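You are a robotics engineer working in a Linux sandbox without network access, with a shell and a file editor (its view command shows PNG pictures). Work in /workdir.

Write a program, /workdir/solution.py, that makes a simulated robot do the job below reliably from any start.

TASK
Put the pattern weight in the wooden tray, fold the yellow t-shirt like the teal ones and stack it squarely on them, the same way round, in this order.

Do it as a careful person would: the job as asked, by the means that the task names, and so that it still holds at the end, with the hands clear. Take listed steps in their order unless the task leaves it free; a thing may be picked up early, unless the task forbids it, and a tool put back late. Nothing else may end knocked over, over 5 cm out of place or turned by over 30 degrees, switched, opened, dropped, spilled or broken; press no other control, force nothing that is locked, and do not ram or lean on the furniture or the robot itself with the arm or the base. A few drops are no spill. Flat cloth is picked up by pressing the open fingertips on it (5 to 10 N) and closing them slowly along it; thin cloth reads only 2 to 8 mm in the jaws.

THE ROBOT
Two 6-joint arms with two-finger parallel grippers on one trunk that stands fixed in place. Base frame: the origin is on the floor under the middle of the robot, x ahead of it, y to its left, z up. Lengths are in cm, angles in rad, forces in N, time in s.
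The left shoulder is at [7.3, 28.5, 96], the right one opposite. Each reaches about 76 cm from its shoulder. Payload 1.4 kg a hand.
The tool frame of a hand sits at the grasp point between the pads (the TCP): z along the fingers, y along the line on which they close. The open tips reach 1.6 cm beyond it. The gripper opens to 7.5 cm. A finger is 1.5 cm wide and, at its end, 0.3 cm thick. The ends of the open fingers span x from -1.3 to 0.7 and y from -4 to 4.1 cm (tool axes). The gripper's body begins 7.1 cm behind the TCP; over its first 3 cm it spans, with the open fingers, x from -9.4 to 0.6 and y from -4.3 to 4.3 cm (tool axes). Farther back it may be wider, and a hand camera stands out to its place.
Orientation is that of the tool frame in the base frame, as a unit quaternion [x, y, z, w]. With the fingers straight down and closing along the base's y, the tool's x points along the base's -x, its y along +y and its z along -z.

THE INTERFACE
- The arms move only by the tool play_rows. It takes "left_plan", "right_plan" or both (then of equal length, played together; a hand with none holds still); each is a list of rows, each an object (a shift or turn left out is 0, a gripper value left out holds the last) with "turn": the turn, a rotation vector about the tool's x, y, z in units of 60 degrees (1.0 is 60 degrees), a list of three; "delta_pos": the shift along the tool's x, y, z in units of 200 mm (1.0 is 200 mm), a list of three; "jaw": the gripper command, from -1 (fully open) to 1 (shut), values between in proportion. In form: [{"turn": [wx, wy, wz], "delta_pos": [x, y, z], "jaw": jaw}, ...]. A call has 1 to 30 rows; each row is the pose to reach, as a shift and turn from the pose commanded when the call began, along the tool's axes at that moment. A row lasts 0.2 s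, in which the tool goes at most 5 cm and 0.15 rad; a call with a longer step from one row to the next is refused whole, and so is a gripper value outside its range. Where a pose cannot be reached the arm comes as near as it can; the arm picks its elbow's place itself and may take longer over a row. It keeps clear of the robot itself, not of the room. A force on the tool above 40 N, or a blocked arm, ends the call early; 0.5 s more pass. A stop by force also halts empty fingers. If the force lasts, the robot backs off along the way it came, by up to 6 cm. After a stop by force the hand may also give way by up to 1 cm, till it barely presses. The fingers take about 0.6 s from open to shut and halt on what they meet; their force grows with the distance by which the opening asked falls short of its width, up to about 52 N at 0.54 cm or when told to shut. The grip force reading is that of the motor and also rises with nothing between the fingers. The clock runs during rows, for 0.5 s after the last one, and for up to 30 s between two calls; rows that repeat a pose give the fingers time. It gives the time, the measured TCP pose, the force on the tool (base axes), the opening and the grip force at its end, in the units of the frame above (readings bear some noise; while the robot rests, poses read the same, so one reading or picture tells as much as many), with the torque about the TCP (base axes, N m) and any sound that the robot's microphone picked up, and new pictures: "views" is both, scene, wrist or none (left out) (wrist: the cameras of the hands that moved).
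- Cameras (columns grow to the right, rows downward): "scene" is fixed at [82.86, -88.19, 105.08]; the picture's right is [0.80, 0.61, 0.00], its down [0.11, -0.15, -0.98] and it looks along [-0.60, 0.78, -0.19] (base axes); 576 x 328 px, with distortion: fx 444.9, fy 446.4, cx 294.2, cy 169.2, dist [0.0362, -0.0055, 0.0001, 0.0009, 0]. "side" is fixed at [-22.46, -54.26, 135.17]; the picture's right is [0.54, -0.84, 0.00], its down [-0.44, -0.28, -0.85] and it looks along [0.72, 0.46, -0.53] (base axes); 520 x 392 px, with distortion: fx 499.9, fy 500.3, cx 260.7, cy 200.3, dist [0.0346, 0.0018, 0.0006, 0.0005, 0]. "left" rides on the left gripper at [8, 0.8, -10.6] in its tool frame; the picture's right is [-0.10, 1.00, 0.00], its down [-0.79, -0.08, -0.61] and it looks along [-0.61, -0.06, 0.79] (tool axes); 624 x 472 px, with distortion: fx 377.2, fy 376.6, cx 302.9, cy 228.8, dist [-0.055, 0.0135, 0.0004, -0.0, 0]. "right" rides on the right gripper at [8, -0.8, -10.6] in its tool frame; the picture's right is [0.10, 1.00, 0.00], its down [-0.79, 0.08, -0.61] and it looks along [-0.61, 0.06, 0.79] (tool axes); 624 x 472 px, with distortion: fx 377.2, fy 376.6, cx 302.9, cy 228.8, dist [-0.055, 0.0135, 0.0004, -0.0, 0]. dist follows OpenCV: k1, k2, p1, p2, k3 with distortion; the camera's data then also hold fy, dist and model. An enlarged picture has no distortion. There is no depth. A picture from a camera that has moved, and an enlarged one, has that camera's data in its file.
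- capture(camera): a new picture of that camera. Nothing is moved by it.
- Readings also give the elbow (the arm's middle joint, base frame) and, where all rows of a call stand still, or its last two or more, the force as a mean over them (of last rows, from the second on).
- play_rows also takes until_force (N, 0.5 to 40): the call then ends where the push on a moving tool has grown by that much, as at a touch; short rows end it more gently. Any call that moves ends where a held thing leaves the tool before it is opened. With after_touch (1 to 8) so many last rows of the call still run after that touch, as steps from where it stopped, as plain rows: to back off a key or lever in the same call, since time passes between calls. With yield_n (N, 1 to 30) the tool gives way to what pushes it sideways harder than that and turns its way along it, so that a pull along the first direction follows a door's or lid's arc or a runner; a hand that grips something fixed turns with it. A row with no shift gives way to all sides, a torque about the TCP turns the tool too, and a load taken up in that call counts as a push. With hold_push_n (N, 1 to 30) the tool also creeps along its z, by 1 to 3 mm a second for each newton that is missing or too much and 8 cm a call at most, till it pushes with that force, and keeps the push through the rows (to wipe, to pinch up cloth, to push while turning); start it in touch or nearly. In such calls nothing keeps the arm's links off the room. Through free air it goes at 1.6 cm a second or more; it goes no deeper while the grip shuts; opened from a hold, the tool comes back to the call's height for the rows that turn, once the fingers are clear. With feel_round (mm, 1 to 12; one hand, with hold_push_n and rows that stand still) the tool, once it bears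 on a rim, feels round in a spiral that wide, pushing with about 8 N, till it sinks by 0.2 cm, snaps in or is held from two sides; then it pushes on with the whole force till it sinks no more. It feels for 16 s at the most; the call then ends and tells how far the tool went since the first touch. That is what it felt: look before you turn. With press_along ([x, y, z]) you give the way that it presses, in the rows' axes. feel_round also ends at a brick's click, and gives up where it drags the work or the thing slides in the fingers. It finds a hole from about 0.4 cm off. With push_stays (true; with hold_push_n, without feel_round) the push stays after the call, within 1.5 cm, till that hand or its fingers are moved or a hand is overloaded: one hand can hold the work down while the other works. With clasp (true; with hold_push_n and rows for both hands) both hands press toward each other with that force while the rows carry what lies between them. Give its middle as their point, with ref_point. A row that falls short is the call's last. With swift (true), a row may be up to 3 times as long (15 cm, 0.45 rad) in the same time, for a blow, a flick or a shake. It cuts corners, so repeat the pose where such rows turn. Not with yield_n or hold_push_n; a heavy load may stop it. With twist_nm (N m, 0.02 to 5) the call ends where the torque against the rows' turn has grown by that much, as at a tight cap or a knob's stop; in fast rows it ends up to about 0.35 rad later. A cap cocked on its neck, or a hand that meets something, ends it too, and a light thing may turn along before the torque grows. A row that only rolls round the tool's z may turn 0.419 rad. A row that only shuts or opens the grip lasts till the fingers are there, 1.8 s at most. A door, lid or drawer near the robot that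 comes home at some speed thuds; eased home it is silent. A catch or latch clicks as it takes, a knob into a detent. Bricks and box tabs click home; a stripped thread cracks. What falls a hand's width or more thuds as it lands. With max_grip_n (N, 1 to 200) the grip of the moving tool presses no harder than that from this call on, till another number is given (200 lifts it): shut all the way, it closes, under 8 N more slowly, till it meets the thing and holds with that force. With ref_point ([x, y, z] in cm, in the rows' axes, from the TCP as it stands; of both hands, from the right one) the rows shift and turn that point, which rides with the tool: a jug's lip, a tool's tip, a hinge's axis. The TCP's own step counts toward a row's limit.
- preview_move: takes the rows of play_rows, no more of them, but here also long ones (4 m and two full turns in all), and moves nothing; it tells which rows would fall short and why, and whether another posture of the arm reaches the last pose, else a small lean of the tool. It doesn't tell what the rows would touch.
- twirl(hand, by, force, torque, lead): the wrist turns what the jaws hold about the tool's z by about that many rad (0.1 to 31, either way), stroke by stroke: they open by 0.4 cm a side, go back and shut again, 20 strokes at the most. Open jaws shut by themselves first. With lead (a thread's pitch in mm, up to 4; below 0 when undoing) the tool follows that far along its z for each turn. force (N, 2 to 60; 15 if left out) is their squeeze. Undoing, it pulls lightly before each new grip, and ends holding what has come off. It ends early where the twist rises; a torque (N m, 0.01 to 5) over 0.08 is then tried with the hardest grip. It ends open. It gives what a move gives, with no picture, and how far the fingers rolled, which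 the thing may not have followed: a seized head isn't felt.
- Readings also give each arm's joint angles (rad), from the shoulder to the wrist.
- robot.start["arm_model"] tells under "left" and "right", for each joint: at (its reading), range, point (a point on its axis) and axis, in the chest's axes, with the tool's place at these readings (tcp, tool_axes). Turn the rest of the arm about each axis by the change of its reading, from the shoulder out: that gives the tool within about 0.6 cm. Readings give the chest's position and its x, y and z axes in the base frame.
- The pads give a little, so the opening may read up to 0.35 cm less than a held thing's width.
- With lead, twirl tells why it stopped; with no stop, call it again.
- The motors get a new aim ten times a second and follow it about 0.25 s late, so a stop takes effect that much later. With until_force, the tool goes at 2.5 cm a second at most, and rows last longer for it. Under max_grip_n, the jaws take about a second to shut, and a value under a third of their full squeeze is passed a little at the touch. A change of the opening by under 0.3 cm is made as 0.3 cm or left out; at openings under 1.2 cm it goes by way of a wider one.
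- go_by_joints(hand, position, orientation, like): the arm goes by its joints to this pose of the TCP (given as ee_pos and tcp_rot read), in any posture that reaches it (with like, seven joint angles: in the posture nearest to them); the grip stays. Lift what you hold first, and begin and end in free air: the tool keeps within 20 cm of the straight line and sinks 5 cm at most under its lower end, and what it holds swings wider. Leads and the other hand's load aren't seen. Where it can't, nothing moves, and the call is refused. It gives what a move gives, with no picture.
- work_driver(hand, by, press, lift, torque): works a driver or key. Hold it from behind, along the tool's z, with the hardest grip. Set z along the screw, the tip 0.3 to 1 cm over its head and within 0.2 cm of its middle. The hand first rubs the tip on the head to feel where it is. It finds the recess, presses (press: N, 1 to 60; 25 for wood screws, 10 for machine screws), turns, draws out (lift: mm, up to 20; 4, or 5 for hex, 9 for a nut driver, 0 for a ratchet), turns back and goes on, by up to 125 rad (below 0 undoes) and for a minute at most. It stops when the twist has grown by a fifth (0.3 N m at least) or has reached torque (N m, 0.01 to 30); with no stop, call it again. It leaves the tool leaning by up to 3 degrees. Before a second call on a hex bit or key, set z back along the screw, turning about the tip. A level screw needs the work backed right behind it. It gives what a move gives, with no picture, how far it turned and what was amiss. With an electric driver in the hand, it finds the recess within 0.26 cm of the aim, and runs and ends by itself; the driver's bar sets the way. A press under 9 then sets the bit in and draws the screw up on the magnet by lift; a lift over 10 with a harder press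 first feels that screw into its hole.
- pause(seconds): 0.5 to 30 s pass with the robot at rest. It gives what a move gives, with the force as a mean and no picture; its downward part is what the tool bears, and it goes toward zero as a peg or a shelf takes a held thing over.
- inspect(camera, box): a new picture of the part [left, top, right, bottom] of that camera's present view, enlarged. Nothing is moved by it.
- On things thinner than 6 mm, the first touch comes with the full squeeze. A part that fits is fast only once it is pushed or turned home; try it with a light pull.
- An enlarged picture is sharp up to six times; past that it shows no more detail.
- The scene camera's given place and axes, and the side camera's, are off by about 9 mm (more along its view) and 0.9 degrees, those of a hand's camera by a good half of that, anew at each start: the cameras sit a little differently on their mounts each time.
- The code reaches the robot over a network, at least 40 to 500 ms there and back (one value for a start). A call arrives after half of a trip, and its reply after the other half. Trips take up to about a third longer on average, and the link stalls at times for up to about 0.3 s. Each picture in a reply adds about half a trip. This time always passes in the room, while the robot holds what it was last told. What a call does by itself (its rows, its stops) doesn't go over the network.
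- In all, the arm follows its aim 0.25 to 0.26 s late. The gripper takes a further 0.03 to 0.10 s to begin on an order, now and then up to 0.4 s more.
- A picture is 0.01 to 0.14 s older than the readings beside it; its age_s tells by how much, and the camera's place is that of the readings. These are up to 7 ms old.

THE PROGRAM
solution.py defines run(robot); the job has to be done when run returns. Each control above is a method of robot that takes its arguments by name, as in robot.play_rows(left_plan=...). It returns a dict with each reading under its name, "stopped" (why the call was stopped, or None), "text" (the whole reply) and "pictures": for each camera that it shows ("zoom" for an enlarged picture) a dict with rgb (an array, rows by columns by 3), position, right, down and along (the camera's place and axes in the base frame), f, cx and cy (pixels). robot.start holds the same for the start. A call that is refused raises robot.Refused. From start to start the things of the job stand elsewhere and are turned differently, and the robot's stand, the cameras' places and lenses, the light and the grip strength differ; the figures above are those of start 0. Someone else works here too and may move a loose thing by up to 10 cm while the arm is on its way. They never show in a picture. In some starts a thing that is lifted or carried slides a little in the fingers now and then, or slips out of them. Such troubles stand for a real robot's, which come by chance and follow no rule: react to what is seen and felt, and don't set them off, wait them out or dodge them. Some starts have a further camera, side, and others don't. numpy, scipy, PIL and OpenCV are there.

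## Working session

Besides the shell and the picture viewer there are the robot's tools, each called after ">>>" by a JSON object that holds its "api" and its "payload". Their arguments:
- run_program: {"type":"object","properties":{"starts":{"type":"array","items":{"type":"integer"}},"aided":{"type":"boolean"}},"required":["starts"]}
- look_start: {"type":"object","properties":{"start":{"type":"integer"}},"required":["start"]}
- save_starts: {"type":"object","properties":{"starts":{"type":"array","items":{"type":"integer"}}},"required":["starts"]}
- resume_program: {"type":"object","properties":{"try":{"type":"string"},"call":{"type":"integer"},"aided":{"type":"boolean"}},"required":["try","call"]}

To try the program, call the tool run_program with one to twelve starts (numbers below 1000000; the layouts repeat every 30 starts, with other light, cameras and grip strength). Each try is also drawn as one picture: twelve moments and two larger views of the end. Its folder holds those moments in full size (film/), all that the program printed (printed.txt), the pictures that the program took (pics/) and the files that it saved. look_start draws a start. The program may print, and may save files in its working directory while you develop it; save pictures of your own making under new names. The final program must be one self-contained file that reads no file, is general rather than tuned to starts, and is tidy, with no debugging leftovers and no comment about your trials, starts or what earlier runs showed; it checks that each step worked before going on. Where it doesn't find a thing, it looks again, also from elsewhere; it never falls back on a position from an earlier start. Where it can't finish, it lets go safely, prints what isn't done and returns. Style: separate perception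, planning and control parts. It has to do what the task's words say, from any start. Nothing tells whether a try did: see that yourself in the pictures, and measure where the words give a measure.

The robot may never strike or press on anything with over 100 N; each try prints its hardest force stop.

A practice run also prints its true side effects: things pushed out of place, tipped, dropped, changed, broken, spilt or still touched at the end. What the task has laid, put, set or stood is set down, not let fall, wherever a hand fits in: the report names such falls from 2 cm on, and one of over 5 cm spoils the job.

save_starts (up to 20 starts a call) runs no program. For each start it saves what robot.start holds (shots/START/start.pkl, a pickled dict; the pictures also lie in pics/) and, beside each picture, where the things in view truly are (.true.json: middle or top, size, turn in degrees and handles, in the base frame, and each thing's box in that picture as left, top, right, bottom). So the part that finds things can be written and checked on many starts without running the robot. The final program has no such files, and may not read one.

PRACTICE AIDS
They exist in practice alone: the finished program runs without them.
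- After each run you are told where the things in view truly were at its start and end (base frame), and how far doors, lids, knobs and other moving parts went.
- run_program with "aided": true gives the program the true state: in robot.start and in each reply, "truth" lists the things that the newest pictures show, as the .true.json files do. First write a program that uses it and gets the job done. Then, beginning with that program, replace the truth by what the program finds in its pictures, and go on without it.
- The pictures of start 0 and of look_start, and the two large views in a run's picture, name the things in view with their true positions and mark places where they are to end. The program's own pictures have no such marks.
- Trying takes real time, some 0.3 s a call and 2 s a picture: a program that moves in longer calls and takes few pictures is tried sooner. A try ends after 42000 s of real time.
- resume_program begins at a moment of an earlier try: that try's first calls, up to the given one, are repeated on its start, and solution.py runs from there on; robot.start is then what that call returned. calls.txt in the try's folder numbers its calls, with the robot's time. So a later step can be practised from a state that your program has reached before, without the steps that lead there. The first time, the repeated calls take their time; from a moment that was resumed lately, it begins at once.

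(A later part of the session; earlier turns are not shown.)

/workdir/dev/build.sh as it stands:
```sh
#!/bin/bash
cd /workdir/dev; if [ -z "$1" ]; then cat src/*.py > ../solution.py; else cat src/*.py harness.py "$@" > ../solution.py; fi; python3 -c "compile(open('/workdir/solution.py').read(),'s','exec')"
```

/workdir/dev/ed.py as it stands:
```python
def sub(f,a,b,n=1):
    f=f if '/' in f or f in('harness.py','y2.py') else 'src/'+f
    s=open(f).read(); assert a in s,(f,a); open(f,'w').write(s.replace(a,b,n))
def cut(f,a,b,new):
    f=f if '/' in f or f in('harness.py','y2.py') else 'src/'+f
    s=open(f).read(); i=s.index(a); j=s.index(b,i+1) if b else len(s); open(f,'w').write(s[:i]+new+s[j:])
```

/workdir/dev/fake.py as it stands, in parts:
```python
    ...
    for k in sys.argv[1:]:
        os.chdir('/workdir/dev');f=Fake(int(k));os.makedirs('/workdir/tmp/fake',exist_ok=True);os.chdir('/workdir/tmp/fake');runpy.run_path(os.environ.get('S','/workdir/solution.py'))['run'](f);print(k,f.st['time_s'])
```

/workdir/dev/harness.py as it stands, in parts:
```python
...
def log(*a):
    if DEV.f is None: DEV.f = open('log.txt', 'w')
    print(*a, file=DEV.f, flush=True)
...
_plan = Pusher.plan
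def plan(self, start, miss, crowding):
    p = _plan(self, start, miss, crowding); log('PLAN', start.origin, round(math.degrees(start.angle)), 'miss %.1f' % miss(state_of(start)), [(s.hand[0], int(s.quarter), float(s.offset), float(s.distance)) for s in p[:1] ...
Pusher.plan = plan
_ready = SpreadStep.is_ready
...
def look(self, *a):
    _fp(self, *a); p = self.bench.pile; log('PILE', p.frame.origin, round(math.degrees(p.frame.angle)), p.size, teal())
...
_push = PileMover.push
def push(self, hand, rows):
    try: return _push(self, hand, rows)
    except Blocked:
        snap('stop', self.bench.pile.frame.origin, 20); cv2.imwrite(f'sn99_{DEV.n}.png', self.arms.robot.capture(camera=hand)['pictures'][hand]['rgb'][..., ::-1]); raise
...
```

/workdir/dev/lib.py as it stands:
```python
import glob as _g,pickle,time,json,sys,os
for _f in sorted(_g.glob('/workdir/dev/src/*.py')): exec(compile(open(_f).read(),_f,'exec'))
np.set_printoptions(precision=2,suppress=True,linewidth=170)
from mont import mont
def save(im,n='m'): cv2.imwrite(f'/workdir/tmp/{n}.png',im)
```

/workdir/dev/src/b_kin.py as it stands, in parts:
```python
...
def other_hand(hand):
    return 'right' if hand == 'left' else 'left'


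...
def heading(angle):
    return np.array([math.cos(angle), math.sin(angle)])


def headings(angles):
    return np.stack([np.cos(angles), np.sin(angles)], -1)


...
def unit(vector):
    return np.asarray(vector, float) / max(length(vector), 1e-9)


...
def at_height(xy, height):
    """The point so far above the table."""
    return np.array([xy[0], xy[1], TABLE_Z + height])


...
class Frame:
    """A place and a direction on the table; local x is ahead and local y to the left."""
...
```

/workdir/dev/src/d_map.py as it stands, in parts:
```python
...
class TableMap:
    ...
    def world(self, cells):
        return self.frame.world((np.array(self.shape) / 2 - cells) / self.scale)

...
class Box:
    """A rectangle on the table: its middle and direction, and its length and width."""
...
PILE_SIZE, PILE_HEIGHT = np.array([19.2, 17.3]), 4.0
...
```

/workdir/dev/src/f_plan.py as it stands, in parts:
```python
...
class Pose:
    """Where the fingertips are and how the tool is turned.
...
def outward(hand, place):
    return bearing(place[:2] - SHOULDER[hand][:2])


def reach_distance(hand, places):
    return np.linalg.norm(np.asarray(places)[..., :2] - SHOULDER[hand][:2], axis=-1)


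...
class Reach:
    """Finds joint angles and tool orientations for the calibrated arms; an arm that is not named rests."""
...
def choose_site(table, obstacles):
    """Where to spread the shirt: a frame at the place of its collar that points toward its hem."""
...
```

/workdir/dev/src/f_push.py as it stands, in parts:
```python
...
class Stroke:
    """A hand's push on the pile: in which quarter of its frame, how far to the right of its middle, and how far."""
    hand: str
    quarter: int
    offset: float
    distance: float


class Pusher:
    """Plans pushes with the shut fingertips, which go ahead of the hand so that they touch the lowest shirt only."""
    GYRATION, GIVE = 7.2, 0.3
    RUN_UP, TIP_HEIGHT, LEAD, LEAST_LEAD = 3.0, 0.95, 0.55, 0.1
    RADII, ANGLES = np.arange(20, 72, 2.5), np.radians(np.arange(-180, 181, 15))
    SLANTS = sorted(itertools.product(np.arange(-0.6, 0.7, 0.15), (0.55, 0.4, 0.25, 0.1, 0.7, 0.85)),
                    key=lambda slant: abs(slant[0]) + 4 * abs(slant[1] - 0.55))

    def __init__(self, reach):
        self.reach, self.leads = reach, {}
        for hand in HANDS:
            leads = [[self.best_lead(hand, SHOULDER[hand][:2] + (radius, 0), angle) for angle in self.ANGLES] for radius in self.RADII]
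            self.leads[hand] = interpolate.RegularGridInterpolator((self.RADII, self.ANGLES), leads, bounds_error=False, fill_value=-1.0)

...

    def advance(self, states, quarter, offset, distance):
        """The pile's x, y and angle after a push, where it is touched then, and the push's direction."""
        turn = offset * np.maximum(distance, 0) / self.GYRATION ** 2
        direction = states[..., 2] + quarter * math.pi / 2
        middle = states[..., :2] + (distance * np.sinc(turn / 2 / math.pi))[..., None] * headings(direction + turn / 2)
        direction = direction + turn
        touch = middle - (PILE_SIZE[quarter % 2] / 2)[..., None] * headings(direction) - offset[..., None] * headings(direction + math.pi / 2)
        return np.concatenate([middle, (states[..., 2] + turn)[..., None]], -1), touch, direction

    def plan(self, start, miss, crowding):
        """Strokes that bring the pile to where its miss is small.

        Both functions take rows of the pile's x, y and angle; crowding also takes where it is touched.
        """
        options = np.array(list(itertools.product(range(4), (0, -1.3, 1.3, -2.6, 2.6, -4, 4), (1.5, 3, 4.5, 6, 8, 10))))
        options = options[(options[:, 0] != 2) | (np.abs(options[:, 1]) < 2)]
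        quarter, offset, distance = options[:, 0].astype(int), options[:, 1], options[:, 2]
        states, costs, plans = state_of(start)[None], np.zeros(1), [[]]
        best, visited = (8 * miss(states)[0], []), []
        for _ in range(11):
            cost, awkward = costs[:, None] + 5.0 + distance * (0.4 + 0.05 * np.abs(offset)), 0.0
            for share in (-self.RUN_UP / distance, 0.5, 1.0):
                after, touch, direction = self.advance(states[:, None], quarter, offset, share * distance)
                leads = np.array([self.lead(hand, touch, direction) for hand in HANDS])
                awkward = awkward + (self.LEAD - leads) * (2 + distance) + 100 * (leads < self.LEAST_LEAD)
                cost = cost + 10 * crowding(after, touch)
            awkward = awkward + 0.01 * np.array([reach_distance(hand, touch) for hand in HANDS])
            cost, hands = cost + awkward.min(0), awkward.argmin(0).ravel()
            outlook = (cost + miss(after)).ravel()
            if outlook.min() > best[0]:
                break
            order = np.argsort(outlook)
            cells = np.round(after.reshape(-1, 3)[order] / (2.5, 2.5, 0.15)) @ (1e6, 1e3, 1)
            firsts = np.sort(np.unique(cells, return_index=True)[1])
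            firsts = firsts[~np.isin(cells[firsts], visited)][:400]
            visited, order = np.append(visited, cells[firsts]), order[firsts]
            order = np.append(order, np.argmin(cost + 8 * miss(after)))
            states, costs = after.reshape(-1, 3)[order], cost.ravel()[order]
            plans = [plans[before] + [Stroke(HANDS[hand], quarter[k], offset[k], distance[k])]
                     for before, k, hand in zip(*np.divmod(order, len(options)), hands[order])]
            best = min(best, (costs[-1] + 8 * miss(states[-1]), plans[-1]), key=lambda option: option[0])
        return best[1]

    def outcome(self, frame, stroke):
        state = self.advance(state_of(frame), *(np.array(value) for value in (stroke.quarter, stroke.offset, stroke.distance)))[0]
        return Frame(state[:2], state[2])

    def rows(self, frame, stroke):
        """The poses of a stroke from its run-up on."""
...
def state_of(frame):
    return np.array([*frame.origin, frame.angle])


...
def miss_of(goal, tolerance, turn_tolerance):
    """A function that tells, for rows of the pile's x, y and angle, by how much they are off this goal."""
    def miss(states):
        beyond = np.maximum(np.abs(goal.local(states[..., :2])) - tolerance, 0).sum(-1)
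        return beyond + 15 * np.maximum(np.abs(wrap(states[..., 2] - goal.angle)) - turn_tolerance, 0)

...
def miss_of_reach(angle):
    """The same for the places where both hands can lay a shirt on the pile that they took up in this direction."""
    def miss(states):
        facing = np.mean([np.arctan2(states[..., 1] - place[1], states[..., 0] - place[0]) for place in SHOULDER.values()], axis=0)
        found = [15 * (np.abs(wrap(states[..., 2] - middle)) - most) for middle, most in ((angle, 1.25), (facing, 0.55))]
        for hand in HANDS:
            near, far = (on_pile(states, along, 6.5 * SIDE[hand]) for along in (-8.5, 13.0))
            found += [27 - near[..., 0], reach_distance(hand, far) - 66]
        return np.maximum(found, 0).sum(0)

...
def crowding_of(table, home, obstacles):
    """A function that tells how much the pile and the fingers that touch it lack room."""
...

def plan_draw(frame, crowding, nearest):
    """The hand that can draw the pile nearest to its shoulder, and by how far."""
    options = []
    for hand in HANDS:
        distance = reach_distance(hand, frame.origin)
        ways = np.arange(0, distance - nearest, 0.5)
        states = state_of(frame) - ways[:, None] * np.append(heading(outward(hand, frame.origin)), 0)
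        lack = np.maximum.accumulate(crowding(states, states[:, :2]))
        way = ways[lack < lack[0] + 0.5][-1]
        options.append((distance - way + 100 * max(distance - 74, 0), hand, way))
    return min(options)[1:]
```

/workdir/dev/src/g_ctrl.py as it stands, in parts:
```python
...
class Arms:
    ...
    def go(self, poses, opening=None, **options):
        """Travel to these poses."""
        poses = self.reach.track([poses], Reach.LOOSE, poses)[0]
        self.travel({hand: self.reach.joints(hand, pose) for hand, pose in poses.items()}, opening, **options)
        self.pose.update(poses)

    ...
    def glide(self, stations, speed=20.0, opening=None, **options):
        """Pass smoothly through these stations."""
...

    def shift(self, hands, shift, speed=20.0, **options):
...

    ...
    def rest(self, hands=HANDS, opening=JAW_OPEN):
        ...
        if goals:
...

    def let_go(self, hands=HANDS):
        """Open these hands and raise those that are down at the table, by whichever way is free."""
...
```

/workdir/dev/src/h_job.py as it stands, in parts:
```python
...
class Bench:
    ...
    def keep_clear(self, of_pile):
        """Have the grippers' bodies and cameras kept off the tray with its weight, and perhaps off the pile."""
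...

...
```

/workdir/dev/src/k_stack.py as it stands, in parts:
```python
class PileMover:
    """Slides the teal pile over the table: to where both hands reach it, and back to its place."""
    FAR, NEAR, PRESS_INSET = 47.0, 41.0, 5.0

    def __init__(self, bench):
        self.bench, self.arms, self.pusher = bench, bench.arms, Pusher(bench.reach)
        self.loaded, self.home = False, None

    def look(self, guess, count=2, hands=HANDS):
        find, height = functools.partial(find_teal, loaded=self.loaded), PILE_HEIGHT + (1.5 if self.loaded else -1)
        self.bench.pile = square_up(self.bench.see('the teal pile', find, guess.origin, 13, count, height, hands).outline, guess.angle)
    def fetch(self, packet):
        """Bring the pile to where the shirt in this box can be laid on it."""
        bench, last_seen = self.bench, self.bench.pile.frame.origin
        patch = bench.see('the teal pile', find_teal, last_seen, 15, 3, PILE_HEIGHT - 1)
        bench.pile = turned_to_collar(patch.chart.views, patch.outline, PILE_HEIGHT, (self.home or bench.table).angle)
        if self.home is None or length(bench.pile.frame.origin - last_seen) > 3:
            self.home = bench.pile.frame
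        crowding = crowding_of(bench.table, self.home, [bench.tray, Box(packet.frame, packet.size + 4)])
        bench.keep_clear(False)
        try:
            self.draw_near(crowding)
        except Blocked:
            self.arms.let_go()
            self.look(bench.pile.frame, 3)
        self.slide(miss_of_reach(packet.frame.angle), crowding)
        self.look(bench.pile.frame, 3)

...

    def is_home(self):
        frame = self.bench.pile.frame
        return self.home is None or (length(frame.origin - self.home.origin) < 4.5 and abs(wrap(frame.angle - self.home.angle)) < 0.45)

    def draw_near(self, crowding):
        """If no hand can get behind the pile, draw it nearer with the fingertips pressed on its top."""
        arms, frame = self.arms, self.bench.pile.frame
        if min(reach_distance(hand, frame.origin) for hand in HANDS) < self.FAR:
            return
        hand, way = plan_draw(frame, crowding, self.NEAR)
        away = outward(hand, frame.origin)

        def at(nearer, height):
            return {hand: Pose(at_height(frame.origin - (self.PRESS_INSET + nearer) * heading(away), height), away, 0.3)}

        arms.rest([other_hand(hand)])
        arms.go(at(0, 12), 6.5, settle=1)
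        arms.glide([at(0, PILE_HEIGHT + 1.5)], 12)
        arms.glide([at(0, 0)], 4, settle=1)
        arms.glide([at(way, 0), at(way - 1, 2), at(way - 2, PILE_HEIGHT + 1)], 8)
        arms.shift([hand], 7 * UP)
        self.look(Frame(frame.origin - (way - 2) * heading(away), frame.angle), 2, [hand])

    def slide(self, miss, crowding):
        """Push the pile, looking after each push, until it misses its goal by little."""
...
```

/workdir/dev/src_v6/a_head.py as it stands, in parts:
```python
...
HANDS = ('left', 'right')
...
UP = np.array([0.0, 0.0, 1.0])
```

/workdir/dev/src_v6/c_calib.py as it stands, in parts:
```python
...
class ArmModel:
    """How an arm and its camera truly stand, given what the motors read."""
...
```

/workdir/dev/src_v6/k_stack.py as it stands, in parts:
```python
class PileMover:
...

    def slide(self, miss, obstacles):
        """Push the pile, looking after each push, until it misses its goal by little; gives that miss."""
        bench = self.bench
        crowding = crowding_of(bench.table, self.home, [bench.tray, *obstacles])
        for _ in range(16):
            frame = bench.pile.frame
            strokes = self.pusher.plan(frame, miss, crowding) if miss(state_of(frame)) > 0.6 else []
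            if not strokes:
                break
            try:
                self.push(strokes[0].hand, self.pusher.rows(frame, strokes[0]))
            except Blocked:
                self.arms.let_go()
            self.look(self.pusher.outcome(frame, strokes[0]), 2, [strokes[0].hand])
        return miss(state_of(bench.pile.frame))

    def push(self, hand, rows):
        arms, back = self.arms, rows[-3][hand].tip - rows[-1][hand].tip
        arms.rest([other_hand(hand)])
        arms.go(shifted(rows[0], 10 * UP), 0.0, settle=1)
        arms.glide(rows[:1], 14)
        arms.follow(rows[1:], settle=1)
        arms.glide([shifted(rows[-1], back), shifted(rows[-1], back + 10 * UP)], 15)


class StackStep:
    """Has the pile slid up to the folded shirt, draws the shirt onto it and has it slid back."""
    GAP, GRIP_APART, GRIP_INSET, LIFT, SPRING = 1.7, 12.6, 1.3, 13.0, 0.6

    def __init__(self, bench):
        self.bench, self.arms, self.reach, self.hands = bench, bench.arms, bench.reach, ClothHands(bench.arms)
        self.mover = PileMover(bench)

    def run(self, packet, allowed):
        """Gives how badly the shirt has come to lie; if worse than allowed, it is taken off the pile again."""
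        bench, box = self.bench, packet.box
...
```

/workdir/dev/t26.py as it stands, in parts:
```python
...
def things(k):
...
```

```bash
cd /workdir/dev; cat > t27.py <<'E'
from t26 import *
R=Reach({h:ArmModel(h) for h in HANDS});P=Pusher(R)
V=P.leads['right'].values
print('    ',*['%4d'%a for a in np.degrees(P.ANGLES)[12:].round()])
for r,row in zip(P.RADII,V):
    if r>=45: print(r,*['%4.2f'%v if v>0 else '   .' for v in row[12:]])
for k in map(int,sys.argv[1:]):
    table,tray,pile=things(k)
    if k==25: pile=Box(Frame(np.array([57,-53.]),0),PILE_SIZE)
    s=choose_site(table,[tray,pile]);pk=Box(Frame(s.world((29,0)),s.angle),np.array([23,21.5]));m=miss_of_reach(s.angle);c=crowding_of(table,pile.frame,[tray,pk])
    pl=P.plan(pile.frame,m,c);f=pile.frame
    for st in pl: f=P.outcome(f,st)
    print(k,'r%.0f'%min(reach_distance(h,pile.frame.origin) for h in HANDS),len(pl),f.origin,round(math.degrees(f.angle)),'miss %.1f'%m(state_of(f)))
E
python3 t27.py 0 1 5 8 13 18 22 25 26 27 28 16 19 12 6
```

```text
        0   15   30   45   60   75   90  105  120  135  150  165  180
45.0 0.55 0.55 0.55 0.55 0.55 0.55 0.55 0.55 0.55 0.55 0.40 0.25 0.25
47.5 0.55 0.55 0.55 0.55 0.55 0.55 0.55 0.55 0.55 0.55 0.40 0.25 0.10
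50.0 0.55 0.55 0.55 0.55 0.55 0.55 0.55 0.55 0.55 0.40 0.25 0.10    .
52.5 0.55 0.55 0.55 0.55 0.55 0.55 0.55 0.55 0.40 0.40 0.25    .    .
55.0 0.55 0.55 0.55 0.55 0.55 0.55 0.55 0.55 0.25 0.10 0.10    .    .
57.5 0.55 0.55 0.55 0.55 0.55 0.55 0.55 0.40 0.25 0.10    .    .    .
60.0 0.55 0.55 0.55 0.55 0.55 0.55 0.55 0.25 0.10    .    .    .    .
62.5 0.55 0.55 0.55 0.55 0.55 0.55 0.25    .    .    .    .    .    .
65.0 0.55 0.55 0.55 0.55 0.55    .    .    .    .    .    .    .    .
67.5 0.55 0.55 0.55 0.55    .    .    .    .    .    .    .    .    .
70.0 0.55 0.55 0.55 0.55    .    .    .    .    .    .    .    .    .
0 r59 3 [ 68.19 -38.7 ] -23 miss 44.7
1 r59 5 [ 68.73 -29.14] -11 miss 37.2
5 r53 11 [ 42.83 -23.07] 21 miss 3.0
8 r57 6 [ 53.82 -32.38] 11 miss 15.8
13 r50 6 [ 40.1  -24.47] 7 miss 0.0
18 r63 0 [ 59.  -63.9] -22 miss 59.7
22 r50 7 [ 35.98 -23.93] 7 miss 0.3
25 r56 11 [ 36.86 -26.3 ] 2 miss 0.0
26 r53 10 [ 38.17 -25.69] 3 miss 0.0
27 r51 5 [ 41.57 -14.16] 16 miss 0.0
28 r50 5 [ 36.78 -23.03] 5 miss 0.0
16 r51 10 [ 43.34 -22.26] 7 miss 0.3
19 r48 4 [ 37.92 -25.9 ] 4 miss 0.0
12 r47 6 [ 35.81 -27.04] 3 miss 0.0
6 r46 4 [ 44.01 -22.37] 11 miss 0.3
```

```bash
cd /workdir/dev; python3 - <<'E'
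from ed import *
cut('f_push.py','''

def plan_draw(''',None,'')
cut('f_push.py','''    """A hand's push on the pile''','''class Pusher''','''    """A hand's push on the pile: toward which quarter of its frame, how far to the right of its middle, and how far.

    If on top, the pile is not pushed but drawn along by fingertips that are pressed on it.
    """
    hand: str
    quarter: float
    offset: float
    distance: float
    on_top: bool


''')
sub('f_push.py','''    def __init__(self, reach):
        self.reach, self.leads''','''    PUSHES = [(quarter, offset, distance, 0) for quarter in range(4) for offset in (0, -1.3, 1.3, -2.6, 2.6, -4, 4)
              for distance in (1.5, 3, 4.5, 6, 8, 10) if quarter != 2 or abs(offset) < 2]
    DRAWS = [(quarter, 0, distance, 1) for quarter in np.arange(0, 4, 0.25) for distance in (6, 10, 14, 18)]
    DRAW_RANGE = (40.0, 72.5)

    def __init__(self, reach):
        self.reach, self.leads''')
sub('f_push.py','def advance(self, states, quarter, offset, distance):','def advance(self, states, quarter, offset, distance, on_top=False):')
cut('f_push.py','''        touch = middle - (PILE''','''        return np.concatenate([middle''','''        behind = np.where(on_top, 0, PILE_SIZE[quarter.astype(int) % 2] / 2)
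        touch = middle - behind[..., None] * headings(direction) - offset[..., None] * headings(direction + math.pi / 2)
''')
cut('f_push.py','''    def plan(self, start''','''        states, costs, plans =''','''    def awkwardness(self, hand, touch, direction, distance, on_top):
        lead, far = self.lead(hand, touch, direction), reach_distance(hand, touch)
        pushing = (self.LEAD - lead) * (2 + distance) + 100 * (lead < self.LEAST_LEAD)
        drawing = 4.0 + 0.1 * distance + 100 * (np.clip(far, *self.DRAW_RANGE) != far)
        return np.where(on_top, drawing, pushing) + 0.003 * far

    def plan(self, start, miss, crowding, may_draw):
        """Strokes that bring the pile to where its miss is small.

        Both functions take rows of the pile's x, y and angle; crowding also takes where it is touched.
        """
        options = np.array(self.PUSHES + self.DRAWS * may_draw)
        quarter, offset, distance, on_top = options.T
''')
cut('f_push.py','''            for share in (-self.RUN_UP''','''            cost, hands =''','''            for way in (-self.RUN_UP * (1 - on_top), distance / 2, distance):
                after, touch, direction = self.advance(states[:, None], quarter, offset, way, on_top)
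                awkward = awkward + np.array([self.awkwardness(hand, touch, direction, distance, on_top) for hand in HANDS])
                cost = cost + 10 * crowding(after, touch)
''')
sub('f_push.py','Stroke(HANDS[hand], quarter[k], offset[k], distance[k])','Stroke(HANDS[hand], *options[k])')
cut('k_stack.py','''        crowding = crowding_of(bench.table, self.home, [bench.tray, Box''','''    def is_home''','''        self.slide(miss_of_reach(packet.frame.angle), [Box(packet.frame, packet.size + 3)])
        self.look(bench.pile.frame, 3)

    def put_back(self):
        self.slide(miss_of(self.home, 0.8, 0.1), [])

''')
cut('k_stack.py','''    def draw_near(''','''    def push(''','''    def slide(self, miss, obstacles):
        """Move the pile, looking after each stroke, until it misses its goal by little."""
        bench = self.bench
        bench.keep_clear(False)
        crowding = crowding_of(bench.table, self.home, [bench.tray, *obstacles])
        for _ in range(18):
            frame = bench.pile.frame
            strokes = self.pusher.plan(frame, miss, crowding, not self.loaded) if miss(state_of(frame)) > 0.6 else []
            if not strokes:
                return
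            stroke, expected = strokes[0], self.pusher.outcome(frame, strokes[0])
            try:
                if stroke.on_top:
                    self.draw(stroke.hand, frame.origin, expected.origin - frame.origin)
                else:
                    self.push(stroke.hand, self.pusher.rows(frame, stroke))
            except Blocked:
                self.arms.let_go()
            self.look(expected, 2, [stroke.hand])

    def draw(self, hand, middle, way):
        arms, away = self.arms, outward(hand, middle)
        place, lag = middle - self.PRESS_INSET * heading(away), self.DRAW_LAG * unit(way)

        def at(shift, height):
            return {hand: Pose(at_height(place + shift, height), away, 0.3)}

        arms.rest([other_hand(hand)])
        arms.go(at(0, 12), 6.5, settle=1)
        arms.glide([at(0, PILE_HEIGHT + 1.5)], 12)
        arms.glide([at(0, 0)], 4, settle=1)
        arms.glide([at(way + lag, 0), at(way + lag / 2, 2), at(way, PILE_HEIGHT + 1)], 8)
        arms.shift([hand], 7 * UP)

''')
sub('k_stack.py','FAR, NEAR, PRESS_INSET = 47.0, 41.0, 5.0','PRESS_INSET, DRAW_LAG = 5.0, 2.0')
cut('harness.py','def plan(self, start, miss, crowding):','Pusher.plan = plan','''def plan(self, start, miss, *a):
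    p = _plan(self, start, miss, *a); log('PLAN', start.origin, round(math.degrees(start.angle)), 'miss %.1f' % miss(state_of(start)), [(s.hand[0] + 'DRAW' * int(s.on_top), float(s.quarter), float(s.offset), float(s.distance)) for s in p[:1]], len(p)); return p
''')
cut('./t27.py',"V=P.leads","for k in map","")
cut('./t27.py',"    pl=P.plan",None,'''    t=time.time();out=[];f=pile.frame
    for mm,cc,dr in ((m,c,True),(miss_of(pile.frame,0.8,0.1),crowding_of(table,pile.frame,[tray]),False)):
        pl=P.plan(f,mm,cc,dr)
        for st in pl: f=P.outcome(f,st)
        out+=[''.join('D%d'%s.distance if s.on_top else s.hand[0] for s in pl),f.origin.round(),round(math.degrees(f.angle)),'miss %.1f |'%mm(state_of(f))]
    print(k,'r%.0f'%min(reach_distance(h,pile.frame.origin) for h in HANDS),*out,'t%.0f'%(time.time()-t))
''')
E
for g in "0 1 5 8" "13 18 22 25" "26 27 28 16" "19 12 6" "4 23 17"; do python3 t27.py $g & done; wait
```

```text
19 r48 D6rrr [ 37. -25.] -2 miss 0.0 | rrr [ 49. -49.] -2 miss 0.0 | t9
12 r47 D6rrr [ 36. -23.] 7 miss 0.0 | rrr [ 51. -44.] 31 miss 0.0 | t11
6 r46 rrrr [ 44. -22.] 11 miss 0.3 | rr [ 52. -35.] -39 miss 0.2 | t7
4 r68 D10rD18r [54. -7.] 16 miss 0.0 | rrl [68.  2.] 74 miss 0.0 | t9
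23 r71 D18rD10 [ 54. -12.] 20 miss 0.0 | rrr [71.  1.] 44 miss 0.0 | t7
17 r32 rrr [ 33. -30.] -3 miss 6.6 | rrr [ 28. -53.] -12 miss 0.0 | t15
26 r53 D10rrr [ 37. -26.] 4 miss 0.1 | rrrr [ 55. -51.] 13 miss 0.0 | t10
27 r51 D14r [ 41. -18.] -17 miss 0.8 | rrrr [ 56. -31.] -30 miss 0.1 | t10
28 r50 D10rrr [ 37. -25.] 6 miss 0.0 | rrrr [ 48. -56.] 12 miss 0.0 | t9
16 r51 D10rr [ 40. -24.] 6 miss 0.0 | rrr [ 52. -49.] 29 miss 0.1 | t4
13 r50 D10rr [ 40. -24.] 5 miss 0.0 | rrr [ 54. -43.] 22 miss 0.0 | t7
18 r63 D18rrrr [ 37. -26.] 4 miss 0.0 | rrrrr [ 59. -63.] -25 miss 0.0 | t13
22 r50 D14rr [ 36. -28.] 3 miss 0.2 | rrrr [ 48. -56.] 31 miss 0.0 | t8
25 r56 D14rrr [ 38. -26.] 3 miss 0.1 | rrrr [ 57. -52.] 3 miss 0.0 | t5
0 r59 D18rrr [ 37. -26.] 4 miss 0.0 | rrrrr [ 55. -61.] -34 miss 0.0 | t11
1 r59 D18rrr [ 36. -23.] 7 miss 0.7 | rrrrr [ 58. -59.] -8 miss 0.0 | t12
5 r53 D18rr [ 40. -21.] 12 miss 0.3 | rrrr [ 54. -52.] 26 miss 0.0 | t6
8 r57 D18rrr [ 36. -28.] 2 miss 0.9 | rrrr [ 56. -56.] -12 miss 0.1 | t5
```

```bash
cd /workdir/dev; sed -i "s#os.makedirs('/workdir/tmp/fake',exist_ok=True);os.chdir('/workdir/tmp/fake')#os.makedirs(f'/workdir/tmp/fake{k}',exist_ok=True);os.chdir(f'/workdir/tmp/fake{k}')#" fake.py; cat > dry.sh <<'E'
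#!/bin/bash
cd /workdir/dev; for k in "$@"; do (timeout 280 python3 fake.py $k | tr '\n' ' '; echo; grep -E "BLOCK|Trace|Error" ../tmp/fake$k/log.txt | sort | uniq -c | cut -c1-150 | head -5) > ../tmp/dry$k.txt 2>&1 & done; wait; for k in "$@"; do cut -c1-400 ../tmp/dry$k.txt; done
E
chmod +x dry.sh; nproc; ./build.sh y7.py; ./dry.sh 4 23 17 27 18 7
```

```text
2
Done. real 151 4 387.6000000000003 
Done. real 151 23 413.40000000000015 
Done. real 165 17 408.6000000000002 
Done. real 157 27 401.0000000000001 
Done. real 159 18 442.2 
Done. real 152 7 417.00000000000006 
```

>>> {"api": "run_program", "payload": {"starts": [34,47,53,45,50,54,57,59,52,48,36,37]}}

```text
start 34: the program ran to its end; ended at 92 s after 35 calls; force stops 0; side effects: none; picture: runs/037_start34/film.png
truly, at the start (base frame, cm): pattern weight middle [56.9, 30.9, 75.8], turned -5.0 degrees; wooden tray top [15.9, 47.7, 74.5], turned 135.0 degrees; yellow t-shirt middle [35.7, 31.7, 76.4], its own corners (two of the hem, then the upper outer ends) [[33.0, 31.0, 74.2], [27.2, 29.0, 74.3], [27.2, 31.2, 74.4], [42.1, 34.9, 74.1]], the middle of its top edge [25.0, 37.2, 74.2], 26% lying open; wooden tray middle [15.9, 47.7, 75.1], turned -45.0 degrees
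truly, at the end (base frame, cm): pattern weight middle [35.9, 10.9, 75.8], turned -38.0 degrees; wooden tray top [15.9, 47.7, 74.5], turned 135.0 degrees; yellow t-shirt middle [35.7, 31.7, 76.4], its own corners (two of the hem, then the upper outer ends) [[33.0, 31.0, 74.2], [27.2, 29.0, 74.3], [27.2, 31.2, 74.4], [42.1, 34.9, 74.1]], the middle of its top edge [25.0, 37.2, 74.2], 26% lying open; wooden tray middle [15.9, 47.7, 75.1], turned -45.0 degrees
Stopped: the pattern weight or its tray is out of reach.
Not done: putting the pattern weight in the tray; folding the yellow t-shirt neatly and stacking it.
real 113

start 47: the program ran to its end; ended at 2499 s after 924 calls; force stops 0; side effects: none; picture: runs/037_start47/film.png
truly, at the start (base frame, cm): pattern weight middle [33.3, -19.8, 75.8], turned -114.0 degrees; wooden tray top [65.4, 1.8, 74.5], turned 45.0 degrees; yellow t-shirt middle [47.7, -18.1, 76.4], its own corners (two of the hem, then the upper outer ends) [[48.6, -15.5, 74.2], [50.1, -9.5, 74.3], [51.9, -10.7, 74.4], [46.9, -25.2, 74.1]], the middle of its top edge [58.1, -12.2, 74.2], 26% lying open; folded teal t-shirt middle [27.6, -53.8, 77.0], turned -96.0 degrees; folded teal t-shirt middle [27.6, -53.7, 75.0], turned -99.0 degrees; wooden tray middle [65.4, 1.8, 75.1], turned -135.0 degrees
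truly, at the end (base frame, cm): pattern weight middle [61.4, 4.7, 76.3], turned -66.0 degrees; wooden tray top [65.4, 1.8, 74.5], turned 45.0 degrees; yellow t-shirt middle [27.4, -53.5, 79.4], its own corners (two of the hem, then the upper outer ends) [[37.2, -52.6, 78.9], [35.1, -57.7, 79.6], [26.7, -61.4, 79.0], [29.7, -53.8, 78.6]], the middle of its top edge [35.9, -55.6, 79.5], 26% lying open; folded teal t-shirt middle [27.8, -53.5, 77.0], turned -101.0 degrees; folded teal t-shirt middle [27.9, -53.6, 75.0], turned -103.0 degrees
Done.
real 10084

start 53: the program ran to its end; ended at 48 s after 16 calls; force stops 0; side effects: none; picture: runs/037_start53/film.png
truly, at the start (base frame, cm): pattern weight middle [34.7, 9.2, 75.8], turned 147.0 degrees; wooden tray top [15.9, 47.7, 74.5], turned 135.0 degrees; yellow t-shirt middle [35.7, 27.2, 76.4], its own corners (two of the hem, then the upper outer ends) [[32.9, 26.9, 74.2], [26.8, 25.9, 74.3], [27.3, 28.2, 74.4], [42.6, 29.3, 74.1]], the middle of its top edge [26.2, 34.4, 74.2], 26% lying open; wooden tray middle [15.9, 47.7, 75.1], turned -45.0 degrees; beeswax middle [36.8, 75.0, 75.1], turned 135.0 degrees
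truly, at the end (base frame, cm): pattern weight middle [34.7, 9.2, 75.8], turned 147.0 degrees; wooden tray top [15.9, 47.7, 74.5], turned 135.0 degrees; yellow t-shirt middle [35.7, 27.2, 76.4], its own corners (two of the hem, then the upper outer ends) [[32.9, 26.9, 74.2], [26.8, 25.9, 74.3], [27.3, 28.2, 74.4], [42.6, 29.3, 74.1]], the middle of its top edge [26.2, 34.4, 74.2], 26% lying open; wooden tray middle [15.9, 47.7, 75.1], turned -45.0 degrees
Stopped: the pattern weight or its tray is out of reach.
Not done: putting the pattern weight in the tray; folding the yellow t-shirt neatly and stacking it.
real 79

start 45: the program ran to its end; ended at 1147 s after 396 calls; force stops 0; side effects: none; picture: runs/037_start45/film.png
truly, at the start (base frame, cm): pattern weight middle [37.9, -25.5, 75.8], turned 90.0 degrees; wooden tray top [45.0, 22.5, 74.5], turned 90.0 degrees; yellow t-shirt middle [41.9, -11.3, 76.4], its own corners (two of the hem, then the upper outer ends) [[40.0, -9.3, 74.2], [35.3, -5.2, 74.3], [37.3, -4.2, 74.4], [47.9, -15.2, 74.1]], the middle of its top edge [41.4, 0.7, 74.2], 27% lying open; folded teal t-shirt middle [46.2, -53.1, 77.0], turned -60.0 degrees; folded teal t-shirt middle [46.3, -52.5, 75.0], turned -62.0 degrees; wooden tray middle [45.0, 22.5, 75.1], turned -90.0 degrees
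truly, at the end (base frame, cm): pattern weight middle [44.8, 22.3, 76.3], turned 168.0 degrees; wooden tray top [45.0, 22.5, 74.5], turned 90.0 degrees; yellow t-shirt middle [44.6, -53.0, 79.5], its own corners (two of the hem, then the upper outer ends) [[51.9, -45.9, 79.1], [56.0, -52.4, 79.1], [45.5, -57.4, 78.9], [38.8, -49.8, 80.0]], the middle of its top edge [53.4, -49.3, 78.8], 27% lying open; wooden tray middle [45.0, 22.5, 75.1], turned -90.0 degrees; folded teal t-shirt middle [44.9, -52.6, 77.0], turned -58.0 degrees; folded teal t-shirt middle [45.0, -52.9, 75.0], turned -59.0 degrees
Done.
real 4096

start 50: the program ran to its end; ended at 792 s after 296 calls; force stops 0; side effects: none; picture: runs/037_start50/film.png
truly, at the start (base frame, cm): pattern weight middle [38.7, -33.4, 75.8], turned -123.0 degrees; wooden tray top [35.0, 17.5, 74.5], turned 90.0 degrees; yellow t-shirt middle [39.4, -9.4, 76.4], its own corners (two of the hem, then the upper outer ends) [[38.2, -6.9, 74.2], [35.0, -1.5, 74.3], [37.3, -1.1, 74.4], [43.8, -15.0, 74.1]], the middle of its top edge [42.7, 2.2, 74.2], 26% lying open; wooden tray middle [35.0, 17.5, 75.1], turned -90.0 degrees; folded teal t-shirt middle [42.0, -55.5, 77.0], turned -101.0 degrees; folded teal t-shirt middle [42.5, -55.1, 75.0], turned -103.0 degrees
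truly, at the end (base frame, cm): pattern weight middle [33.9, 16.1, 76.3], turned -58.0 degrees; wooden tray top [34.9, 17.7, 74.5], turned 91.0 degrees; yellow t-shirt middle [39.9, -56.8, 79.2], its own corners (two of the hem, then the upper outer ends) [[52.3, -52.6, 79.2], [51.5, -64.3, 75.1], [35.5, -60.3, 79.6], [40.6, -58.5, 78.5]], the middle of its top edge [46.6, -59.8, 79.5], 31% lying open; wooden tray middle [34.9, 17.7, 75.1], turned -89.0 degrees; folded teal t-shirt middle [41.2, -54.2, 77.0], turned -105.0 degrees; folded teal t-shirt middle [40.4, -54.3, 75.0], turned -115.0 degrees
Done.
real 2630

start 54: the program ran to its end; ended at 679 s after 256 calls; force stops 0; side effects: none; picture: runs/037_start54/film.png
truly, at the start (base frame, cm): pattern weight middle [42.3, -24.1, 75.8], turned -41.0 degrees; wooden tray top [40.0, 22.5, 74.5], turned 90.0 degrees; yellow t-shirt middle [43.2, -4.5, 76.4], its own corners (two of the hem, then the upper outer ends) [[40.9, -2.8, 74.2], [35.6, 0.3, 74.3], [37.4, 1.8, 74.4], [49.8, -7.4, 74.1]], the middle of its top edge [40.6, 7.2, 74.2], 26% lying open; wooden tray middle [40.0, 22.5, 75.1], turned -90.0 degrees
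truly, at the end (base frame, cm): pattern weight middle [39.1, 22.5, 76.3], turned 33.0 degrees; wooden tray top [40.0, 22.5, 74.5], turned 90.0 degrees; yellow t-shirt middle [44.3, -52.2, 79.5], its own corners (two of the hem, then the upper outer ends) [[53.6, -45.3, 79.8], [57.4, -53.7, 77.7], [44.1, -61.2, 79.0], [39.5, -51.4, 78.9]], the middle of its top edge [51.0, -46.2, 80.5], 29% lying open; wooden tray middle [40.0, 22.5, 75.1], turned -90.0 degrees; folded teal t-shirt middle [44.4, -50.2, 77.0], turned -63.0 degrees; folded teal t-shirt middle [44.3, -50.4, 75.0], turned -68.0 degrees
Done.
real 1811

start 57: the program ran to its end; ended at 1691 s after 591 calls; force stops 0; side effects: none; picture: runs/037_start57/film.png
truly, at the start (base frame, cm): pattern weight middle [41.7, -13.5, 75.8], turned -58.0 degrees; wooden tray top [55.0, 37.5, 74.5], turned 90.0 degrees; yellow t-shirt middle [59.3, 6.5, 76.4], its own corners (two of the hem, then the upper outer ends) [[57.7, 8.8, 74.2], [53.8, 13.6, 74.3], [56.0, 14.3, 74.4], [64.5, 1.5, 74.1]], the middle of its top edge [60.9, 18.4, 74.2], 26% lying open; wooden tray middle [55.0, 37.5, 75.1], turned -90.0 degrees; folded teal t-shirt middle [57.0, -31.7, 77.0], turned -115.0 degrees; folded teal t-shirt middle [57.2, -31.6, 75.0], turned -118.0 degrees
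truly, at the end (base frame, cm): pattern weight middle [53.9, 37.3, 76.3], turned 0.0 degrees; wooden tray top [55.0, 37.5, 74.5], turned 90.0 degrees; yellow t-shirt middle [56.6, -29.2, 79.3], its own corners (two of the hem, then the upper outer ends) [[68.9, -28.4, 78.3], [58.1, -43.5, 75.1], [52.6, -29.6, 78.7], [59.0, -27.9, 78.5]], the middle of its top edge [63.3, -32.3, 78.8], 33% lying open; wooden tray middle [55.0, 37.5, 75.1], turned -90.0 degrees; folded teal t-shirt middle [57.0, -29.7, 77.0], turned -122.0 degrees; folded teal t-shirt middle [56.7, -29.3, 75.0], turned -123.0 degrees
Done.
real 7183

start 59: the program ran to its end; ended at 547 s after 201 calls; force stops 0; side effects: none; picture: runs/037_start59/film.png
truly, at the start (base frame, cm): pattern weight middle [54.9, -30.9, 75.8], turned -31.0 degrees; wooden tray top [50.0, 17.5, 74.5], turned 90.0 degrees; yellow t-shirt middle [60.3, -8.5, 76.4], its own corners (two of the hem, then the upper outer ends) [[57.9, -7.0, 74.2], [52.5, -4.1, 74.3], [54.2, -2.6, 74.4], [67.0, -11.1, 74.1]], the middle of its top edge [57.1, 3.1, 74.2], 26% lying open; folded teal t-shirt middle [43.7, -55.6, 77.0], turned -78.0 degrees; folded teal t-shirt middle [44.1, -54.6, 75.0], turned -80.0 degrees; wooden tray middle [50.0, 17.5, 75.1], turned -90.0 degrees
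truly, at the end (base frame, cm): pattern weight middle [49.3, 17.5, 76.3], turned 41.0 degrees; wooden tray top [50.0, 17.5, 74.5], turned 90.0 degrees; yellow t-shirt middle [41.9, -56.3, 79.4], its own corners (two of the hem, then the upper outer ends) [[51.6, -51.8, 78.9], [52.8, -63.3, 79.3], [43.5, -55.8, 78.6], [39.4, -55.3, 78.6]], the middle of its top edge [50.7, -55.3, 79.6], 30% lying open; folded teal t-shirt middle [42.2, -56.0, 77.0], turned -81.0 degrees; folded teal t-shirt middle [42.7, -55.5, 75.0], turned -82.0 degrees; wooden tray middle [50.0, 17.5, 75.1], turned -90.0 degrees
Done.
real 1457

start 52: the program ran to its end; ended at 2093 s after 785 calls; force stops 0; side effects: none; picture: runs/037_start52/film.png
truly, at the start (base frame, cm): pattern weight middle [57.6, -27.9, 75.8], turned -123.0 degrees; wooden tray top [45.0, 17.5, 74.5], turned 90.0 degrees; yellow t-shirt middle [49.3, -9.4, 76.4], its own corners (two of the hem, then the upper outer ends) [[46.8, -8.1, 74.2], [41.2, -5.5, 74.3], [42.8, -3.9, 74.4], [56.2, -11.5, 74.1]], the middle of its top edge [45.4, 1.9, 74.2], 26% lying open; wooden tray middle [45.0, 17.5, 75.1], turned -90.0 degrees; folded teal t-shirt middle [48.8, -56.2, 77.0], turned -51.0 degrees; folded teal t-shirt middle [48.7, -56.0, 75.0], turned -54.0 degrees
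truly, at the end (base frame, cm): pattern weight middle [46.4, 15.8, 76.3], turned -73.0 degrees; wooden tray top [47.2, 16.9, 74.5], turned 89.0 degrees; yellow t-shirt middle [47.3, -57.0, 79.4], its own corners (two of the hem, then the upper outer ends) [[54.4, -48.8, 79.3], [56.8, -52.7, 79.1], [51.8, -56.9, 79.9], [42.6, -55.0, 79.7]], the middle of its top edge [53.7, -52.5, 79.1], 29% lying open; wooden tray middle [47.2, 16.9, 75.1], turned -91.0 degrees; folded teal t-shirt middle [47.3, -56.4, 77.0], turned -53.0 degrees; folded teal t-shirt middle [47.5, -57.2, 75.0], turned -52.0 degrees
Done.
real 9384

start 48: the program ran to its end; ended at 1688 s after 623 calls; force stops 0; side effects: ct pile was pushed out of place; picture: runs/037_start48/film.png
truly, at the start (base frame, cm): pattern weight middle [49.3, -38.7, 75.8], turned -99.0 degrees; wooden tray top [50.0, 12.5, 74.5], turned 90.0 degrees; yellow t-shirt middle [53.0, -20.6, 76.4], its own corners (two of the hem, then the upper outer ends) [[52.1, -18.0, 74.2], [49.6, -12.3, 74.3], [51.8, -12.2, 74.4], [56.7, -26.7, 74.1]], the middle of its top edge [57.6, -9.5, 74.2], 26% lying open; wooden tray middle [50.0, 12.5, 75.1], turned -90.0 degrees; folded teal t-shirt middle [59.0, -63.8, 77.0], turned -111.0 degrees
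truly, at the end (base frame, cm): pattern weight middle [45.6, 11.5, 76.3], turned -41.0 degrees; wooden tray top [50.0, 12.5, 74.5], turned 90.0 degrees; yellow t-shirt middle [59.0, -64.4, 79.4], its own corners (two of the hem, then the upper outer ends) [[67.2, -62.4, 80.3], [64.9, -74.6, 79.4], [59.6, -65.3, 79.4], [59.9, -59.5, 79.0]], the middle of its top edge [67.7, -67.4, 78.8], 29% lying open; wooden tray middle [50.0, 12.5, 75.1], turned -90.0 degrees
Done.
real 5648

start 36: the program ran to its end; ended at 1576 s after 600 calls; force stops 0; side effects: none; picture: runs/037_start36/film.png
truly, at the start (base frame, cm): pattern weight middle [48.9, -9.1, 75.8], turned -154.0 degrees; wooden tray top [50.0, 32.5, 74.5], turned 90.0 degrees; yellow t-shirt middle [55.1, 7.0, 76.4], its own corners (two of the hem, then the upper outer ends) [[53.2, 9.0, 74.2], [48.6, 13.2, 74.3], [50.7, 14.2, 74.4], [61.0, 2.8, 74.1]], the middle of its top edge [54.9, 18.9, 74.2], 26% lying open; folded teal t-shirt middle [51.3, -36.9, 77.0], turned -126.0 degrees; folded teal t-shirt middle [51.4, -36.5, 75.0], turned -129.0 degrees; wooden tray middle [50.0, 32.5, 75.1], turned -90.0 degrees
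truly, at the end (base frame, cm): pattern weight middle [48.9, 32.3, 76.3], turned -108.0 degrees; wooden tray top [50.0, 32.5, 74.5], turned 90.0 degrees; yellow t-shirt middle [46.2, -1.6, 74.6], its own corners (two of the hem, then the upper outer ends) [[66.3, 10.5, 74.2], [65.4, -7.3, 76.1], [33.7, -6.4, 75.2], [40.6, 11.5, 74.1]], the middle of its top edge [28.9, -3.0, 74.2], 75% lying open; wooden tray middle [50.0, 32.5, 75.1], turned -90.0 degrees; folded teal t-shirt middle [52.1, -36.7, 77.0], turned -127.0 degrees; folded teal t-shirt middle [51.8, -36.5, 75.0], turned -128.0 degrees
Stopped: the yellow t-shirt would not lie flat.
Not done: folding the yellow t-shirt neatly and stacking it.
real 7975

start 37: the program ran to its end; ended at 1122 s after 419 calls; force stops 0; side effects: none; picture: runs/037_start37/film.png
truly, at the start (base frame, cm): pattern weight middle [27.9, -25.5, 75.8], turned -132.0 degrees; wooden tray top [35.0, 27.5, 74.5], turned 90.0 degrees; yellow t-shirt middle [35.6, -0.3, 76.4], its own corners (two of the hem, then the upper outer ends) [[33.2, 1.1, 74.2], [27.7, 3.8, 74.3], [29.3, 5.4, 74.4], [42.5, -2.6, 74.1]], the middle of its top edge [32.0, 11.1, 74.2], 26% lying open; wooden tray middle [35.0, 27.5, 75.1], turned -90.0 degrees; folded teal t-shirt middle [37.3, -49.0, 77.0], turned -53.0 degrees; folded teal t-shirt middle [37.2, -48.7, 75.0], turned -56.0 degrees
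truly, at the end (base frame, cm): pattern weight middle [34.0, 27.4, 76.3], turned -45.0 degrees; wooden tray top [35.0, 27.5, 74.5], turned 90.0 degrees; yellow t-shirt middle [35.6, -50.2, 79.5], its own corners (two of the hem, then the upper outer ends) [[41.4, -40.1, 78.5], [46.8, -50.4, 79.5], [36.2, -53.6, 79.0], [32.8, -50.4, 79.2]], the middle of its top edge [42.7, -43.8, 79.2], 28% lying open; wooden tray middle [35.0, 27.5, 75.1], turned -90.0 degrees; folded teal t-shirt middle [36.2, -50.0, 77.0], turned -53.0 degrees; folded teal t-shirt middle [35.3, -50.8, 75.0], turned -54.0 degrees
Done.
real 3939
```

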